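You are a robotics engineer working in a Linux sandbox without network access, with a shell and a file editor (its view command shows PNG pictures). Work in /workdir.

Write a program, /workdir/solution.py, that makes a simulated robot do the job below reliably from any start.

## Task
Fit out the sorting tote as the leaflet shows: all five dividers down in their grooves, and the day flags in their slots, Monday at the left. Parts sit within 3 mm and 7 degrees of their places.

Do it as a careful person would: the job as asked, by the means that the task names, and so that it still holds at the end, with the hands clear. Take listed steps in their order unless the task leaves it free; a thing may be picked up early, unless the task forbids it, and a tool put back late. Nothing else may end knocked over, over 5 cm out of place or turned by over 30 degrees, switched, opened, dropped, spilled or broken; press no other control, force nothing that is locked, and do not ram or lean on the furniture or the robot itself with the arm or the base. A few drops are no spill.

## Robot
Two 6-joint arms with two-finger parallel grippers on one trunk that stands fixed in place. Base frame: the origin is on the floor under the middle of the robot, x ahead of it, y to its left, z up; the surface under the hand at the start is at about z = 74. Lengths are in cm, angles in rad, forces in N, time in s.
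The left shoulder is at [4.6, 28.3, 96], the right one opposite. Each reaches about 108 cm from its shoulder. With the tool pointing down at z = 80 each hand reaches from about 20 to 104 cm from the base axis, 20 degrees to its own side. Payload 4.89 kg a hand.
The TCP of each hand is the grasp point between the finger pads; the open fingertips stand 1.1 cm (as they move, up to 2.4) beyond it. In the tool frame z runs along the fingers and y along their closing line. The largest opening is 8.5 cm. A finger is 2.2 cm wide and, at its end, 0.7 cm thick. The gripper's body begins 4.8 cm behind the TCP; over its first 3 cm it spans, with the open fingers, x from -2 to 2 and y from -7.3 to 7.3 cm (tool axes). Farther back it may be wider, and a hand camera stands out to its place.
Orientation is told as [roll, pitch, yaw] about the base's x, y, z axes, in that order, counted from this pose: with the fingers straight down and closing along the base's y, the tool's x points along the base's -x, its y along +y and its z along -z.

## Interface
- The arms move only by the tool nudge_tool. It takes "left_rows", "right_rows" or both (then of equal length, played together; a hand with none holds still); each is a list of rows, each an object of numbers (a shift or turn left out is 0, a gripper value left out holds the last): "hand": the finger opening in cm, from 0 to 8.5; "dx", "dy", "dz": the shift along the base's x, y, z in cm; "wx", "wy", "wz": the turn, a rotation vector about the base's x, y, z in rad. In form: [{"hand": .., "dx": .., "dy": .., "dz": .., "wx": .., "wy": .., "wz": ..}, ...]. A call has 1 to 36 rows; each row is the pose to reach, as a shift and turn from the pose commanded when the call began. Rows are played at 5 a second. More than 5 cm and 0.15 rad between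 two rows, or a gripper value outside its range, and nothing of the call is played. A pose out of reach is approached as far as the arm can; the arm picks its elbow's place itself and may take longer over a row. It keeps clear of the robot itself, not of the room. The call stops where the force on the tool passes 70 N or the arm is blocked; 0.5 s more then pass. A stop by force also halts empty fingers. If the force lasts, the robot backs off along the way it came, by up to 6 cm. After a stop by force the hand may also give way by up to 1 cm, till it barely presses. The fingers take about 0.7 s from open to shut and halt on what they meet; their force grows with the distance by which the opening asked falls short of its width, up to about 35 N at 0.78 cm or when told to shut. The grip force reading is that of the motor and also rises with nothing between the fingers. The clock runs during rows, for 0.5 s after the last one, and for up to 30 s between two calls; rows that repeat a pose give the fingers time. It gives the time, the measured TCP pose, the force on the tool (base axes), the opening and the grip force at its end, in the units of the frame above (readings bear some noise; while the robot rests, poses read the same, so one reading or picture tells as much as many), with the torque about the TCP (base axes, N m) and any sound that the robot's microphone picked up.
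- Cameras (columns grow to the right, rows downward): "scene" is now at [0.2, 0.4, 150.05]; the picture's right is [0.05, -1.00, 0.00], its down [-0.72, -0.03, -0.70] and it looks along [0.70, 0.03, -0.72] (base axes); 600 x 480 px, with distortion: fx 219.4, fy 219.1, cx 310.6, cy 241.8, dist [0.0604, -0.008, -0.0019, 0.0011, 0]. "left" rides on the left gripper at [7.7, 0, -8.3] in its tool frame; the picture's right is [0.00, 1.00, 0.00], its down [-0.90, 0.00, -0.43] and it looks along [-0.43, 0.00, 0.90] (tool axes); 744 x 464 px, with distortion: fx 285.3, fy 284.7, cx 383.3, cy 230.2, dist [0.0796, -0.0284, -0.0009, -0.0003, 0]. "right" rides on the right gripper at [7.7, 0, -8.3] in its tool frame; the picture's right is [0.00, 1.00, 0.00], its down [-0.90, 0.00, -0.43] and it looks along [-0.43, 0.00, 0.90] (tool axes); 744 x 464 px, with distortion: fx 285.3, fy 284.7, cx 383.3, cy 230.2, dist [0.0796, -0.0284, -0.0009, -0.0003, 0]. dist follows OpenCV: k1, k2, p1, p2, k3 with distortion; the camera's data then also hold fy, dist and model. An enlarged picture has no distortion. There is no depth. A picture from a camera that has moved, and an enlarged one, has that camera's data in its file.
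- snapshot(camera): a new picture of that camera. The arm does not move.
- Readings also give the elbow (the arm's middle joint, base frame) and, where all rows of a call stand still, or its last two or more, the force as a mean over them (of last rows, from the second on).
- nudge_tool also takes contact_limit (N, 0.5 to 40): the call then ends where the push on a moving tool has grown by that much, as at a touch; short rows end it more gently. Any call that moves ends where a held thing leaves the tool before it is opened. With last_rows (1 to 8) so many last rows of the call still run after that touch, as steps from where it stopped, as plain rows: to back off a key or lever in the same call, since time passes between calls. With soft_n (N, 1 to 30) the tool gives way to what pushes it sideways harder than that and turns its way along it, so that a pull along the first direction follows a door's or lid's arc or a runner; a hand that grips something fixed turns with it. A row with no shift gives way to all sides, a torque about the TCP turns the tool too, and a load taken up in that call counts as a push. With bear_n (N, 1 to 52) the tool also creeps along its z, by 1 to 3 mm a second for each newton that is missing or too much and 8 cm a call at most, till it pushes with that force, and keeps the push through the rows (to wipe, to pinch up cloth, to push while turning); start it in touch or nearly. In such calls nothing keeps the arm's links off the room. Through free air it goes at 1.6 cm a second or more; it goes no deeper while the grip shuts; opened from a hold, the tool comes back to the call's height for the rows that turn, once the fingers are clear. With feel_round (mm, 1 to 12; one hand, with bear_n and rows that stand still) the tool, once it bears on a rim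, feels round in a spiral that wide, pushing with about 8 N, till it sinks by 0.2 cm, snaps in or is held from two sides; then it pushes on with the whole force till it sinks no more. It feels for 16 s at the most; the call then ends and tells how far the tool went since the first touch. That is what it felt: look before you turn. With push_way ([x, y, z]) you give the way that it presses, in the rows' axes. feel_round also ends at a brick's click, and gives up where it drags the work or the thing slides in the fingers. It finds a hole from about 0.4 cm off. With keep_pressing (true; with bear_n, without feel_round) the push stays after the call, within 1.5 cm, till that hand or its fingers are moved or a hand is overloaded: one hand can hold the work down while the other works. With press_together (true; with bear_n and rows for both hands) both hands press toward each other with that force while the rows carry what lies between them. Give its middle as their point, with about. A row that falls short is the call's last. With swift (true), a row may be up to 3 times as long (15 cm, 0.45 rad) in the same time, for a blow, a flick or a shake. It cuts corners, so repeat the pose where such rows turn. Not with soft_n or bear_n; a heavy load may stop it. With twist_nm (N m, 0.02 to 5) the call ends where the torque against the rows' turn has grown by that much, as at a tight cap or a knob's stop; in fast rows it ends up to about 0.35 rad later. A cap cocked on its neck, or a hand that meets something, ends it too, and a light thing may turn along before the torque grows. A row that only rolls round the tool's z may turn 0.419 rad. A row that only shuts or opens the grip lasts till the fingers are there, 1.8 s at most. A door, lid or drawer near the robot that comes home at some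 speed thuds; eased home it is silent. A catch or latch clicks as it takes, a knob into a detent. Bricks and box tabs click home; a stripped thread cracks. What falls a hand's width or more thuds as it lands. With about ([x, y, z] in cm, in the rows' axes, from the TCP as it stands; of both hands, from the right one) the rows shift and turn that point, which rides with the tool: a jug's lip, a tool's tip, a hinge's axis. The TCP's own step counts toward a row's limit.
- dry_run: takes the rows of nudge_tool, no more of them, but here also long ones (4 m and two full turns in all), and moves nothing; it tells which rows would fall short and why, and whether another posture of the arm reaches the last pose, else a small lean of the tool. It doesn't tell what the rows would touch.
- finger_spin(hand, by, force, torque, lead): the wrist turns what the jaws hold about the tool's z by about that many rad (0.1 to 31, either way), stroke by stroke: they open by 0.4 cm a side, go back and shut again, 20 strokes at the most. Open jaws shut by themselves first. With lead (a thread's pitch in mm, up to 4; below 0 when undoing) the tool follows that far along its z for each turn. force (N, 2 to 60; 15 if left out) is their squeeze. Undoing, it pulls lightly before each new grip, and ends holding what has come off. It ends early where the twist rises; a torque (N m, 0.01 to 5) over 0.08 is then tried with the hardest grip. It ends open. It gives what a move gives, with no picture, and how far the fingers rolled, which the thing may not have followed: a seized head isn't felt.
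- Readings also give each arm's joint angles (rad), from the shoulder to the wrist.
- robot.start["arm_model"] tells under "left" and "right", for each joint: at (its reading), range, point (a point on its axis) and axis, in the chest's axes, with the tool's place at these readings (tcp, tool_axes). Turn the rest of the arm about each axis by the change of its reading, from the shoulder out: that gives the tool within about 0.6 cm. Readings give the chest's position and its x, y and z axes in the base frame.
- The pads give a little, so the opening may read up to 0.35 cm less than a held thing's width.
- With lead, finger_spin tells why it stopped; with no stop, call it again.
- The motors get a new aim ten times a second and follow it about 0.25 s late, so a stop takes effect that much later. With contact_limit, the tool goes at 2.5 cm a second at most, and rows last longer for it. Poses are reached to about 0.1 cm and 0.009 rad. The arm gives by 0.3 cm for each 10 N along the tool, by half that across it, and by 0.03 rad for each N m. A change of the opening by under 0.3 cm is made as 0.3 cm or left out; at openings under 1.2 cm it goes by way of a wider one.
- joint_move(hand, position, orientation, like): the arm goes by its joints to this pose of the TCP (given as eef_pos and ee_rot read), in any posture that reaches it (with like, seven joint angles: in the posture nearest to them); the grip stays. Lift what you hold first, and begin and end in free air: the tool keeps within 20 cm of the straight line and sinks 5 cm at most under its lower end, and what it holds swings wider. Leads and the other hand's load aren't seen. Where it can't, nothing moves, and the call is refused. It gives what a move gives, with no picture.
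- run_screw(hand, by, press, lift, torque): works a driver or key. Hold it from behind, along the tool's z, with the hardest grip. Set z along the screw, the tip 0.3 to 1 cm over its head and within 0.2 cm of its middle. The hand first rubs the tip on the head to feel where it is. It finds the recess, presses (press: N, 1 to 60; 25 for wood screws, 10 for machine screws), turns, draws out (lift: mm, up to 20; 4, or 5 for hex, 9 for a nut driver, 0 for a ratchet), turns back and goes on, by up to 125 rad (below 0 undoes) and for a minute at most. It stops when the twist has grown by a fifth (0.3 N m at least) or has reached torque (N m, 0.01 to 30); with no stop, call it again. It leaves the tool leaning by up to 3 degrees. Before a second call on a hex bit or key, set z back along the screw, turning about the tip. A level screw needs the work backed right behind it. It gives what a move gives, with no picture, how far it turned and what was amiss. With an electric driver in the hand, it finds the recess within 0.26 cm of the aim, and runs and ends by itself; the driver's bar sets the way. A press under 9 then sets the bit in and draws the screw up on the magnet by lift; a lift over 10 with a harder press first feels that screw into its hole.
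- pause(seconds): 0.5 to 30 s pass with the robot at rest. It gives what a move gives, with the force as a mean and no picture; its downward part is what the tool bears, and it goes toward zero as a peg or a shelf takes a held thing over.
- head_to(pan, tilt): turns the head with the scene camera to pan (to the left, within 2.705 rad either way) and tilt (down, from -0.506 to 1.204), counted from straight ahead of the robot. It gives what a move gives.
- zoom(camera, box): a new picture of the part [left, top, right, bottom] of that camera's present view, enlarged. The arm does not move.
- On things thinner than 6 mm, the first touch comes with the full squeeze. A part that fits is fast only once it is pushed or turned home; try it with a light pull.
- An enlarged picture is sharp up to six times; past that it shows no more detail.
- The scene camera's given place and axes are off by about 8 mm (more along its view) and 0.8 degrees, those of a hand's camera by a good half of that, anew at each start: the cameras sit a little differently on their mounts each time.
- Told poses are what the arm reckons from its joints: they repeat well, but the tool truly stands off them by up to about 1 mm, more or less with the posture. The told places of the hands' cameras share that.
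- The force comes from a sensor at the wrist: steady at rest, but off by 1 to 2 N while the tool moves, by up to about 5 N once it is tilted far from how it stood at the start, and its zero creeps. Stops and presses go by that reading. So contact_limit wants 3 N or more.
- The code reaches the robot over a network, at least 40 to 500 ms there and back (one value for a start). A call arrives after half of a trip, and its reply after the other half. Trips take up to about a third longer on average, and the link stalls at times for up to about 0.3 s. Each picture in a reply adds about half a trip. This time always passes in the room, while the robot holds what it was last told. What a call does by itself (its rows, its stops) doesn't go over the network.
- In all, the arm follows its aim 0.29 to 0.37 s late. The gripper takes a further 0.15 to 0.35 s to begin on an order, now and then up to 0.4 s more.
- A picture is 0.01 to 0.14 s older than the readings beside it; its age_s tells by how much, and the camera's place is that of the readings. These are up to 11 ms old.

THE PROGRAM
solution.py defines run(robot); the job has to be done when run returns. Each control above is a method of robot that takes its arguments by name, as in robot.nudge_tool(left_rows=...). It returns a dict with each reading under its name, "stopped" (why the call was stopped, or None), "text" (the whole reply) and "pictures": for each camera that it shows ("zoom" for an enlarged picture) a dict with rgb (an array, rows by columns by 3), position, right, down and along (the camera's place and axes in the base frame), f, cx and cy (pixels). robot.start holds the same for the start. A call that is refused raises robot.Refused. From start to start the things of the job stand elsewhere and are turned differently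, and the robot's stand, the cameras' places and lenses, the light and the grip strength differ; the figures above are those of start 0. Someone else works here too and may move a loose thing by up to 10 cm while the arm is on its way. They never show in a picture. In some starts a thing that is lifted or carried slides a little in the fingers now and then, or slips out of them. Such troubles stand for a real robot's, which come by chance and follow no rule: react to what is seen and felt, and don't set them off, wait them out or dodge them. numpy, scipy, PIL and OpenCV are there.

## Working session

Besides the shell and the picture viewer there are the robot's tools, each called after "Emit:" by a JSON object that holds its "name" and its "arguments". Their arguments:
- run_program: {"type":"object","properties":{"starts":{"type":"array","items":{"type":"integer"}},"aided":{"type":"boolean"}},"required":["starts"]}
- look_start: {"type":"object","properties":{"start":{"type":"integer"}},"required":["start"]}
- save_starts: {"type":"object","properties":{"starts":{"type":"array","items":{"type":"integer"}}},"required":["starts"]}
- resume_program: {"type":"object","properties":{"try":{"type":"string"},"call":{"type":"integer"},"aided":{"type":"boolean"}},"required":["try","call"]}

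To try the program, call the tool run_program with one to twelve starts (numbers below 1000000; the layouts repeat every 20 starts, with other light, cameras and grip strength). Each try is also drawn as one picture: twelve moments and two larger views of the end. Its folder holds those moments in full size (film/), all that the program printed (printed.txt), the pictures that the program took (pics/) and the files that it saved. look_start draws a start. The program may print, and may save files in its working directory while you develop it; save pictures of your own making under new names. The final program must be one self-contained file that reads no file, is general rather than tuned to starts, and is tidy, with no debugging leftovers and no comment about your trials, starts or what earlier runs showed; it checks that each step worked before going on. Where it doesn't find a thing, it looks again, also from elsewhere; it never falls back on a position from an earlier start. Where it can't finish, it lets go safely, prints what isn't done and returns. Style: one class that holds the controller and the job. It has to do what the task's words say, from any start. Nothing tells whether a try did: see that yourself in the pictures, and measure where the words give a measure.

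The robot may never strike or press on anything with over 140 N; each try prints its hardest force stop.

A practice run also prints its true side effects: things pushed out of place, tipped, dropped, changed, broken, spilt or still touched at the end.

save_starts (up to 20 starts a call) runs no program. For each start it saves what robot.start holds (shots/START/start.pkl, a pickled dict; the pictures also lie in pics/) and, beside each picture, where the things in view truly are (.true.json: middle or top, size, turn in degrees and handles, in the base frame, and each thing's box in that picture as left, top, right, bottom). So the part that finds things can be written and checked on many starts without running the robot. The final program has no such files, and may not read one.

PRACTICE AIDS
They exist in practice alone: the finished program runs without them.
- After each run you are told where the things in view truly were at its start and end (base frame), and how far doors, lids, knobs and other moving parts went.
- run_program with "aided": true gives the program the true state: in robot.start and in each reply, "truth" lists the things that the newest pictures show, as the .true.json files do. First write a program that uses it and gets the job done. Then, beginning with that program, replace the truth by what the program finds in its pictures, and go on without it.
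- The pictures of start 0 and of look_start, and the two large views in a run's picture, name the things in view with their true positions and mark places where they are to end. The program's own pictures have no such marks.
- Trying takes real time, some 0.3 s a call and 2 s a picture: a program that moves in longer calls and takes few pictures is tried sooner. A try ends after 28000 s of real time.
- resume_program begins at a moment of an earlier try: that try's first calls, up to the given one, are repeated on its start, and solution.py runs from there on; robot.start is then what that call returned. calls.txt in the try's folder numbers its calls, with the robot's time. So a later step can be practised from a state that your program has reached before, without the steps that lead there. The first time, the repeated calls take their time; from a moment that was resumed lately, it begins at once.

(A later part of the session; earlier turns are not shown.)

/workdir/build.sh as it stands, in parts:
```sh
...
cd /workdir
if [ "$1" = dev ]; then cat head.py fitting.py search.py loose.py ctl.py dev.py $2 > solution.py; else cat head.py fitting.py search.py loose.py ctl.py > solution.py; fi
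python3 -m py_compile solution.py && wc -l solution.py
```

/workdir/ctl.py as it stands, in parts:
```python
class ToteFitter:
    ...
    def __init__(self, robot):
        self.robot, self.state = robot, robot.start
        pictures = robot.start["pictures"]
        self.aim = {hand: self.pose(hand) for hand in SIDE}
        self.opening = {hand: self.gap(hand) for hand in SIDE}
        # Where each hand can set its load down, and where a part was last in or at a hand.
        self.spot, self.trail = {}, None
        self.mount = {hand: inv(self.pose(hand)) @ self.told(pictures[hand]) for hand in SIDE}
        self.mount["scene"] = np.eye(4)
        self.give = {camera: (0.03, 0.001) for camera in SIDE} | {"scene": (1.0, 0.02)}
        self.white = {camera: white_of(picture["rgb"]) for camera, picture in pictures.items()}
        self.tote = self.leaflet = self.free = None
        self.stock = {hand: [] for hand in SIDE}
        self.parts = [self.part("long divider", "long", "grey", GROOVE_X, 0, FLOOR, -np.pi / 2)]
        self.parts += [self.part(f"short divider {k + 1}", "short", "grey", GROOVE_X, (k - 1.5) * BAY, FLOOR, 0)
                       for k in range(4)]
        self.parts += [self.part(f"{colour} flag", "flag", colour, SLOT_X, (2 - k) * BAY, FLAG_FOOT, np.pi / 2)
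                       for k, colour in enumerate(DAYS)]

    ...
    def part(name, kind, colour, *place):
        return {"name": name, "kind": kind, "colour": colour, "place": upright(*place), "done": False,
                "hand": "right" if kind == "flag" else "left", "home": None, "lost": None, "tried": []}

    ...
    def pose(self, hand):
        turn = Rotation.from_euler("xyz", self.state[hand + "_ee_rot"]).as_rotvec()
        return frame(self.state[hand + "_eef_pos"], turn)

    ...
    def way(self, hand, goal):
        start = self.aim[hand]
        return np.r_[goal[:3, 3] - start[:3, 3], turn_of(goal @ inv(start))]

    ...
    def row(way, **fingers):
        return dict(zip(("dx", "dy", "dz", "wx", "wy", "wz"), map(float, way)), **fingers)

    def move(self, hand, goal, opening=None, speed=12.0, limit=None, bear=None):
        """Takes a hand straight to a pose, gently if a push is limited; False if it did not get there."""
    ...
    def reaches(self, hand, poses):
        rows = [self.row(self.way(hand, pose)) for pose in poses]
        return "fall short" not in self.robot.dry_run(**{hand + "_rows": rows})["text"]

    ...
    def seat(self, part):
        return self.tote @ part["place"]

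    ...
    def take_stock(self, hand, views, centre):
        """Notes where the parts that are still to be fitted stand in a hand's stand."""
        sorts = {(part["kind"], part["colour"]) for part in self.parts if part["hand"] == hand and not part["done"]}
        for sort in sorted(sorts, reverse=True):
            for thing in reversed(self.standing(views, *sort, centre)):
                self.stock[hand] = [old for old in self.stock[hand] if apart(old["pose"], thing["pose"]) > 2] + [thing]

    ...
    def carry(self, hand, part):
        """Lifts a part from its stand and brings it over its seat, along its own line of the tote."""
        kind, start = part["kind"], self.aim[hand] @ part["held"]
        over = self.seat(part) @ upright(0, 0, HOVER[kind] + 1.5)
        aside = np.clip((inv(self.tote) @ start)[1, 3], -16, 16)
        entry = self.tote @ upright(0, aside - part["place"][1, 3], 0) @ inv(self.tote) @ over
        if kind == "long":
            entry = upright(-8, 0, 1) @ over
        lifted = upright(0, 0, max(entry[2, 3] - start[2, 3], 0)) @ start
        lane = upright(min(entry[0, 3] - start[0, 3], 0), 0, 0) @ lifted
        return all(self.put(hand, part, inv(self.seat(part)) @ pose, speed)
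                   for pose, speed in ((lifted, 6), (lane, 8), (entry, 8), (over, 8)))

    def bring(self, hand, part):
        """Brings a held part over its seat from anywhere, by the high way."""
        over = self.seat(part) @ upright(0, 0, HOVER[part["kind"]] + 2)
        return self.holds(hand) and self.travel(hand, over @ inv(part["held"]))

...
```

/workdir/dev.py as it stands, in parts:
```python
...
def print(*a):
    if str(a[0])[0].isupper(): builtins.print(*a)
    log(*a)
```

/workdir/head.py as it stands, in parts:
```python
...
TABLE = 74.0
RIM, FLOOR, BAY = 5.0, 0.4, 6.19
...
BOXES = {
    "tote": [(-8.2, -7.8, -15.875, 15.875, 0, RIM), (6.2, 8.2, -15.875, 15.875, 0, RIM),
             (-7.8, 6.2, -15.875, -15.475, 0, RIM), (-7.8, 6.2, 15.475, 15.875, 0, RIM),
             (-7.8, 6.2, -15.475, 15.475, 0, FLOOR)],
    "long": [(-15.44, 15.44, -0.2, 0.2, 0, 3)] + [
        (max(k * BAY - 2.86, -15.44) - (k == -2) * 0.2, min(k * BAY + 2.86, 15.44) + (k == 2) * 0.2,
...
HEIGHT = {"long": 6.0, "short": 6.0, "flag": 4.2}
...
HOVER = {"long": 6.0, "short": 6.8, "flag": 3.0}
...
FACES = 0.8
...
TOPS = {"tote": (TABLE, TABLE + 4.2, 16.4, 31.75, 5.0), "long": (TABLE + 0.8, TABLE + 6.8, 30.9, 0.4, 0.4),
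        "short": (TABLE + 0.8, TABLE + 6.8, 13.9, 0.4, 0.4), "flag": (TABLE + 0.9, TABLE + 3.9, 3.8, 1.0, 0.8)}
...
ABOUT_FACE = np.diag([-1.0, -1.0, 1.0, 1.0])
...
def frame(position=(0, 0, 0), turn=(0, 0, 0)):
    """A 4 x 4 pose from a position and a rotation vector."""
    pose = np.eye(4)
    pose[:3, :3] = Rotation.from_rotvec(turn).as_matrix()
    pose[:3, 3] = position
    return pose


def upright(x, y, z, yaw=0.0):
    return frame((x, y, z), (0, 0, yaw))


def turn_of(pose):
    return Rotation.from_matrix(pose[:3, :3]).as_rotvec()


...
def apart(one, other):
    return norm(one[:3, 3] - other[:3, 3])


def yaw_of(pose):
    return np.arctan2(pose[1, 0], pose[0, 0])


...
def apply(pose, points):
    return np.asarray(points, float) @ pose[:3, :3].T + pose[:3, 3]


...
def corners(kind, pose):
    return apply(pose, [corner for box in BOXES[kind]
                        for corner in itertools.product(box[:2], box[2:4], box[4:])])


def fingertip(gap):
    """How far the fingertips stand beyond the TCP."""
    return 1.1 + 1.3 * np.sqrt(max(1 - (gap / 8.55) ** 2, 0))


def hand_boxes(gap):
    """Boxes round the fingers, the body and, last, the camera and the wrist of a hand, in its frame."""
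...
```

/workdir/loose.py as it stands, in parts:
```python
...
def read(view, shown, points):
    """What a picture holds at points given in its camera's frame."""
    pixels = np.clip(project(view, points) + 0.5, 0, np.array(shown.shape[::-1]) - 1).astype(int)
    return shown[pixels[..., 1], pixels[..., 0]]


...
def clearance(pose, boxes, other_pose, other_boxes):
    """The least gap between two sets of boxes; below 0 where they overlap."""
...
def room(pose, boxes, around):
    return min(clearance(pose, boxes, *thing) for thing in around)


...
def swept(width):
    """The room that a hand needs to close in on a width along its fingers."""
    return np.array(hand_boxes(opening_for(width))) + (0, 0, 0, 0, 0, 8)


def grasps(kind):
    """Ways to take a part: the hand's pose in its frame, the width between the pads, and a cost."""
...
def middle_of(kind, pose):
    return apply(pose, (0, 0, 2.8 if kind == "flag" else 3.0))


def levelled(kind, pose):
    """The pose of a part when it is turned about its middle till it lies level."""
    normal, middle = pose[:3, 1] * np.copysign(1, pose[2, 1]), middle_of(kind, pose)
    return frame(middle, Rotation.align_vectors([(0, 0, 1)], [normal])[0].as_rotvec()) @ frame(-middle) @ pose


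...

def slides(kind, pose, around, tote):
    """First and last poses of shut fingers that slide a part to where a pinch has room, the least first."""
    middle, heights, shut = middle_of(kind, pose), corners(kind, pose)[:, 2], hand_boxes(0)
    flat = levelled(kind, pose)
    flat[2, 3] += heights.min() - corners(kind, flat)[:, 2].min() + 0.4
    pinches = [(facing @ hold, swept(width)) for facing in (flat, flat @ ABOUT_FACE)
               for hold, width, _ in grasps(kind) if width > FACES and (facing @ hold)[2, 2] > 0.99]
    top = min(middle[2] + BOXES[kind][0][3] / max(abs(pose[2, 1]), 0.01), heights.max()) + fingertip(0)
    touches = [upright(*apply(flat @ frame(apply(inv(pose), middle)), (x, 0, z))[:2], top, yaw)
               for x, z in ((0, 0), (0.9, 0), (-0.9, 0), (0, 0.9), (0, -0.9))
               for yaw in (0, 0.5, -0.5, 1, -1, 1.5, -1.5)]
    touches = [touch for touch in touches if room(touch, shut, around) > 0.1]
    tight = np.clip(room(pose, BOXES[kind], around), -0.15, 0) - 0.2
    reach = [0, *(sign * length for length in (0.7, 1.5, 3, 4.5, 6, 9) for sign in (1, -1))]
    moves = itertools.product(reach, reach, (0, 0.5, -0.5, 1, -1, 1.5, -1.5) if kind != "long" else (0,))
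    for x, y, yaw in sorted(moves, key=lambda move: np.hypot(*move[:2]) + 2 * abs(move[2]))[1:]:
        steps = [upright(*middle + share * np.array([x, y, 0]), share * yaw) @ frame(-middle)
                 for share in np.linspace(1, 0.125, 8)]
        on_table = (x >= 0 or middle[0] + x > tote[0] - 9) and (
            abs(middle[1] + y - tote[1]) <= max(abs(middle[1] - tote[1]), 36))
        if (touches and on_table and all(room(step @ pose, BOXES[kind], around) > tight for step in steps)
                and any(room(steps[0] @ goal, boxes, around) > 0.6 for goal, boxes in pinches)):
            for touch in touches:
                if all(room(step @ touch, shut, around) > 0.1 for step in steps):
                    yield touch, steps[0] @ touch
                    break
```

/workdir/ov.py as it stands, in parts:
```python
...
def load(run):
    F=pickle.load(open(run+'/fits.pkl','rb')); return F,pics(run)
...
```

View /workdir/v/m.jpg

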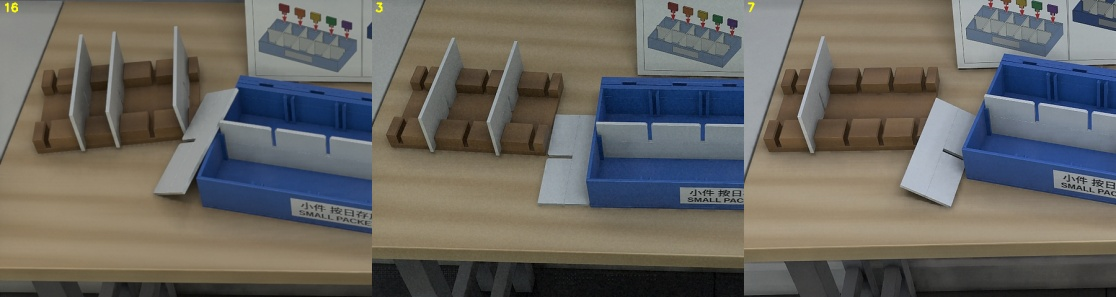

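```bash
cd /workdir && python3 - <<'EOF'
s=open('loose.py').read()
s=s[:s.index('def slides(')]+'''def slides(kind, pose, around, tote):
    """First and last poses of shut fingers that slide a part to where a pinch has room, the least first."""
    middle, heights, shut = middle_of(kind, pose), corners(kind, pose)[:, 2], hand_boxes(0)
    flat, leans = levelled(kind, pose), abs(pose[2, 1]) < 0.99
    flat[2, 3] += heights.min() - corners(kind, flat)[:, 2].min() + 0.4
    pinches = [(facing @ hold, swept(width)) for facing in (flat, flat @ ABOUT_FACE)
               for hold, width, _ in grasps(kind) if width > FACES and (facing @ hold)[2, 2] > 0.99]
    touches = []
    for x, z, yaw in itertools.product((0, 0.9, -0.9) if kind == "flag" else (0, 2.5, -2.5, 5, -5), (0, 0.9, -0.9),
                                       (0, 0.5, -0.5, 1, -1, 1.5, -1.5)):
        point = middle + pose[:3, :3] @ (x, 0, z)
        top = min(point[2] + BOXES[kind][0][3] / max(abs(pose[2, 1]), 0.01), heights.max())
        touches.append(upright(*point[:2], top + fingertip(0), yaw))
    touches = [touch for touch in touches if room(touch, shut, around) > 0.1]
    tight = np.clip(room(pose, BOXES[kind], around), -0.15, 0) - 0.2
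    reach = [0, *(sign * length for length in (0.7, 1.5, 3, 4.5, 6, 9) for sign in (1, -1))]
    moves = itertools.product(reach, reach, (0, 0.5, -0.5, 1, -1, 1.5, -1.5) if kind == "flag" else (0,))
    for x, y, yaw in sorted(moves, key=lambda move: np.hypot(*move[:2]) + 2 * abs(move[2]))[1:]:
        steps = [upright(*middle + share * np.array([x, y, 0]), share * yaw) @ frame(-middle)
                 for share in np.linspace(1, 0.125, 8)]
        on_table = (x >= 0 or middle[0] + x > tote[0] - 9) and (
            abs(middle[1] + y - tote[1]) <= max(abs(middle[1] - tote[1]), 36))
        if (touches and on_table and all(room(step @ pose, BOXES[kind], around) > tight for step in steps)
                and (not leans or room(steps[0] @ flat, BOXES[kind], around) > 0.3)
                and any(room(steps[0] @ goal, boxes, around) > 0.6 for goal, boxes in pinches)):
            for touch in touches:
                if all(room(step @ touch, shut, around) > 0.1 for step in steps):
                    yield touch, steps[0] @ touch
                    break
'''
open('loose.py','w').write(s)
EOF
cat > t_sl.py <<'EOF'
import time,pickle,sys
exec(open('head.py').read()); exec(open('fitting.py').read()); exec(open('search.py').read()); exec(open('loose.py').read())
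import matplotlib
EOF
python3 t_sl.py 2>&1 | tail -1; cat > t_sl.py <<'EOF'
import time,pickle,sys
exec(open('head.py').read()); exec(open('fitting.py').read()); exec(open('search.py').read()); exec(open('loose.py').read())
np.set_printoptions(precision=2,suppress=True)
tab=(frame(), [(0, 200, -200, 200, 0, TABLE - 0.3)])
def plot(d,extra=()):
    im=np.full((360,400,3),255,np.uint8); c=middle_of(d['part']['kind'],d['pose'])
    def poly(pose,boxes,col):
        for b in boxes:
            p=apply(pose,list(itertools.product(b[:2],b[2:4],b[4:]))); q=np.c_[200-(p[:,1]-c[1])*11,180-(p[:,0]-c[0])*11]
            cv2.polylines(im,[cv2.convexHull(q.astype(np.int32))],True,col,1)
    for p,b in d['around']: poly(p,b,(0,0,0))
    poly(d['leaflet'][0],[(0,.1,-30,30,0,1)],(0,150,0)); poly(d['pose'],BOXES[d['part']['kind']],(0,0,255))
    for p in extra: poly(p,hand_boxes(0)[:1],(255,0,0))
    return im
if __name__=='__main__':
  ims=[]
  for a in sys.argv[1:]:
    r,k=a.split(':'); d=pickle.load(open(f'runs/{r}/strays.pkl','rb'))[int(k)]; kind=d['part']['kind']; around=[*d['around'],d['leaflet'],tab]
    t=time.time(); s=next(slides(kind,d['pose'],around,d['tote'][:2,3]),None)
    print(a,round(time.time()-t,1),[round(clearance(d['pose'],BOXES[kind],*x),2) for x in around],s and (s[0][:3,3]-middle_of(kind,d['pose']),s[1][:3,3]-s[0][:3,3],round(yaw_of(s[0]),1),round(yaw_of(s[1]),1)))
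    ims.append(plot(d,s or ()))
  cv2.imwrite('v/m.jpg',np.hstack(ims))
EOF
python3 t_sl.py 015_start16:0 015_start3:1 015_start7:1 015_start7:7
```

```text
ModuleNotFoundError: No module named 'matplotlib'
015_start16:0 0.4 [np.float64(0.01), np.float64(-0.04), np.float64(-1.23), np.float64(11.87), np.float64(-0.16), np.float64(6.8), np.float64(10.29), np.float64(3.85), np.float64(0.3)] None
015_start3:1 0.3 [np.float64(0.02), np.float64(0.46), np.float64(24.98), np.float64(-0.4), np.float64(4.43), np.float64(12.41), np.float64(4.11), np.float64(0.3)] None
015_start7:1 0.3 [np.float64(0.01), np.float64(0.8), np.float64(24.97), np.float64(18.78), np.float64(0.01), np.float64(12.68), np.float64(1.06), np.float64(0.3)] None
015_start7:7 0.4 [np.float64(0.52), np.float64(1.4), np.float64(25.46), np.float64(19.28), np.float64(-0.06), np.float64(12.15), np.float64(7.47), np.float64(0.3)] None
```

View /workdir/v/m.jpg

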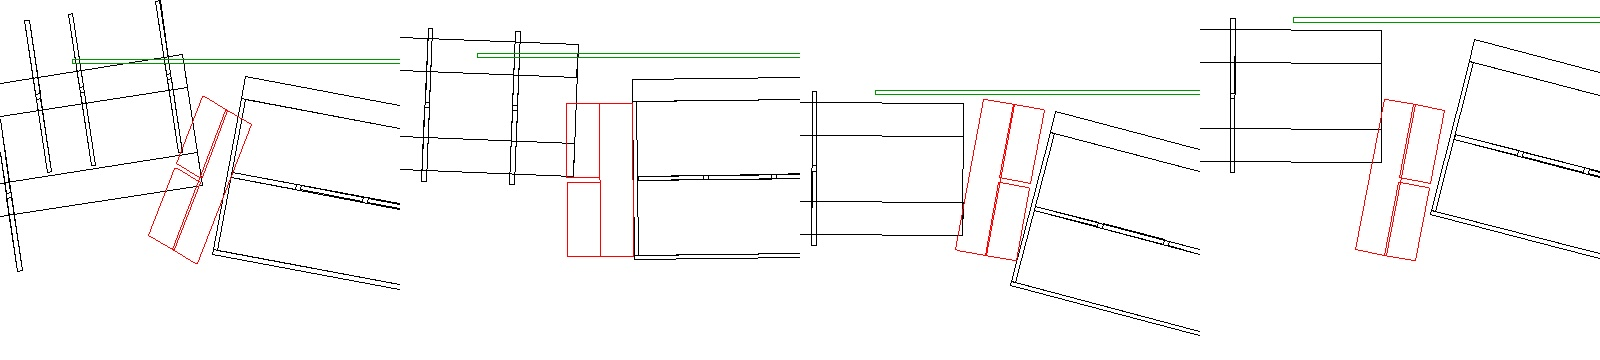

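```bash
cd /workdir && python3 - <<'EOF'
def rep(a,b):
    global s
    assert s.count(a)==1,a
    s=s.replace(a,b)
s=open('loose.py').read()
i=s.index('    tight = np.clip(room(pose'); j=s.index('                and any(room(steps[0] @ goal')
s=s[:i]+'''    # The part may graze what is round it, so only its core has to stay clear.
    half, thickness = TOPS[kind][2] / 2, BOXES[kind][0][3]
    core = [(0.6 - half, half - 0.6, -thickness, thickness, 0.6 + (kind == "flag"), HEIGHT[kind] - 0.6)]
    tight = min(room(pose, core, around), 0) - 0.05
    ways = [(0, 0)] + [(length * np.cos(angle), length * np.sin(angle)) for length in (0.8, 1.6, 3, 4.5, 6, 8, 10)
                       for angle in np.arange(0, 2 * np.pi, min(0.7 / length, 0.8))]
    moves = itertools.product(ways, (0, 0.5, -0.5, 1, -1, 1.5, -1.5) if kind == "flag" else (0,))
    for (x, y), yaw in sorted(moves, key=lambda move: np.hypot(*move[0]) + 2 * abs(move[1]))[1:]:
        steps = [upright(*middle + share * np.array([x, y, 0]), share * yaw) @ frame(-middle)
                 for share in np.linspace(1, 0.125, 8)]
        on_table = (x >= 0 or middle[0] + x > tote[0] - 9) and (
            abs(middle[1] + y - tote[1]) <= max(abs(middle[1] - tote[1]), 36))
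        if (touches and on_table and all(room(step @ pose, core, around) > tight for step in steps)
                and (not leans or room(steps[0] @ flat, core, around) > 0.6)
'''+s[j:]
rep("point[2] + BOXES[kind][0][3] / max","point[2] + thickness / max")
rep("    half, thickness = TOPS[kind][2] / 2, BOXES[kind][0][3]\n    core","    core")
rep("    flat, leans = levelled","    half, thickness = TOPS[kind][2] / 2, BOXES[kind][0][3]\n    flat, leans = levelled")
open('loose.py','w').write(s)
s=open('ctl.py').read()
rep('''                self.stock[hand] = [old for old in self.stock[hand] if apart(old["pose"], thing["pose"]) > 2] + [thing]''',
'''                self.stock[hand] = [old for old in self.stock[hand] if clearance(
                    old["pose"], BOXES[old["kind"]], thing["pose"], BOXES[thing["kind"]]) > 0.8] + [thing]''')
rep('''        rows = [self.row(self.way(hand, pose)) for pose in poses]
        return "fall short"''','''        if any(norm(turn_of(pose)) > 2.6 for pose in poses):
            return False
        rows = [self.row(self.way(hand, pose)) for pose in poses]
        return "fall short"''')
rep('GROOVE_X, 0, FLOOR, -np.pi / 2)','GROOVE_X, 0, FLOOR, np.pi / 2)')
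i=s.index('        kind, start = part["kind"], self.aim[hand] @ part["held"]'); j=s.index('    def bring(')
s=s[:i]+'''        long, start = part["kind"] == "long", self.aim[hand] @ part["held"]
        over = self.seat(part) @ upright(0, 0, HOVER[part["kind"]] + 1.5 + long)
        aside = np.clip((inv(self.tote) @ start)[1, 3], -16, 30 if long else 16)
        entry = self.tote @ upright(0, aside - part["place"][1, 3], 0) @ inv(self.tote) @ over
        stops = [upright(0, 0, max(entry[2, 3] - start[2, 3], 0)) @ start]
        # The long divider turns its far end away from the leaflet; the others first come out before it.
        if not long and entry[0, 3] < start[0, 3]:
            stops.append(upright(entry[0, 3] - start[0, 3], 0, 0) @ stops[0])
        return all(self.move(hand, stop @ inv(part["held"]), speed=7) for stop in (*stops, entry, over))

'''+s[j:]
open('ctl.py','w').write(s)
EOF
sed -i 's/\[round(clearance.*for x in around\],//' t_sl.py; python3 t_sl.py 015_start16:0 015_start3:0 015_start3:1 015_start7:1 015_start7:7 015_start18:5
```

```text
015_start16:0 0.7 (array([0.  , 0.  , 2.66]), array([-8.86,  4.63,  0.  ]), np.float64(0.0), np.float64(0.0))
015_start3:0 0.6 None
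015_start3:1 0.5 (array([0. , 0. , 2.6]), array([-4.5 ,  0.14,  0.  ]), np.float64(1.5), np.float64(1.5))
015_start7:1 0.5 None
015_start7:7 0.5 (array([0.  , 0.  , 2.62]), array([-7.89,  1.33,  0.  ]), np.float64(0.0), np.float64(0.0))
015_start18:5 0.6 (array([0. , 0. , 2.8]), array([-0.52, -0.61,  0.  ]), np.float64(0.0), np.float64(0.5))
```

```bash
cd /workdir; ls; cat build.sh; wc -l *.py
```

```text
__pycache__
build.sh
col.py
ctl.py
ctl_old.py
dev.py
drop.py
dv.py
exp.py
exp2.py
exp3.py
exp4.py
exp5.py
exp6.py
fit1.pkl
fit1.py
fit2.pkl
fit2.py
fitting.py
geo.py
head.py
hv.py
lg.sh
loose.py
loose_flag.pkl
loose_short.pkl
mont.py
o1.txt
o2.txt
ov.py
ov2.py
pics
rect1.py
refit.py
runs
search.py
shots
show_truth.py
slides.py
solution.py
start0
t2.py
t_cal.py
t_l2.py
t_last.py
t_like.py
t_loose.py
t_s2.py
t_s3.py
t_s4.py
t_search.py
t_sl.py
t_white.py
tq.py
v
xlib.txt
#!/bin/bash
cd /workdir
if [ "$1" = dev ]; then cat head.py fitting.py search.py loose.py ctl.py dev.py $2 > solution.py; else cat head.py fitting.py search.py loose.py ctl.py > solution.py; fi
python3 -m py_compile solution.py && wc -l solution.py
    28 col.py
   577 ctl.py
   330 ctl_old.py
    66 dev.py
    21 drop.py
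    18 dv.py
    63 exp.py
    10 exp2.py
    25 exp3.py
    47 exp4.py
    31 exp5.py
    55 exp6.py
    48 fit1.py
    50 fit2.py
   125 fitting.py
    20 geo.py
   185 head.py
    18 hv.py
   198 loose.py
    14 mont.py
    24 ov.py
     9 ov2.py
    23 rect1.py
    14 refit.py
    44 search.py
     7 show_truth.py
    16 slides.py
  1241 solution.py
    15 t2.py
    23 t_cal.py
    12 t_l2.py
     6 t_last.py
    13 t_like.py
    24 t_loose.py
     9 t_s2.py
     7 t_s3.py
     8 t_s4.py
    28 t_search.py
    22 t_sl.py
    12 t_white.py
     8 tq.py
  3494 total
```

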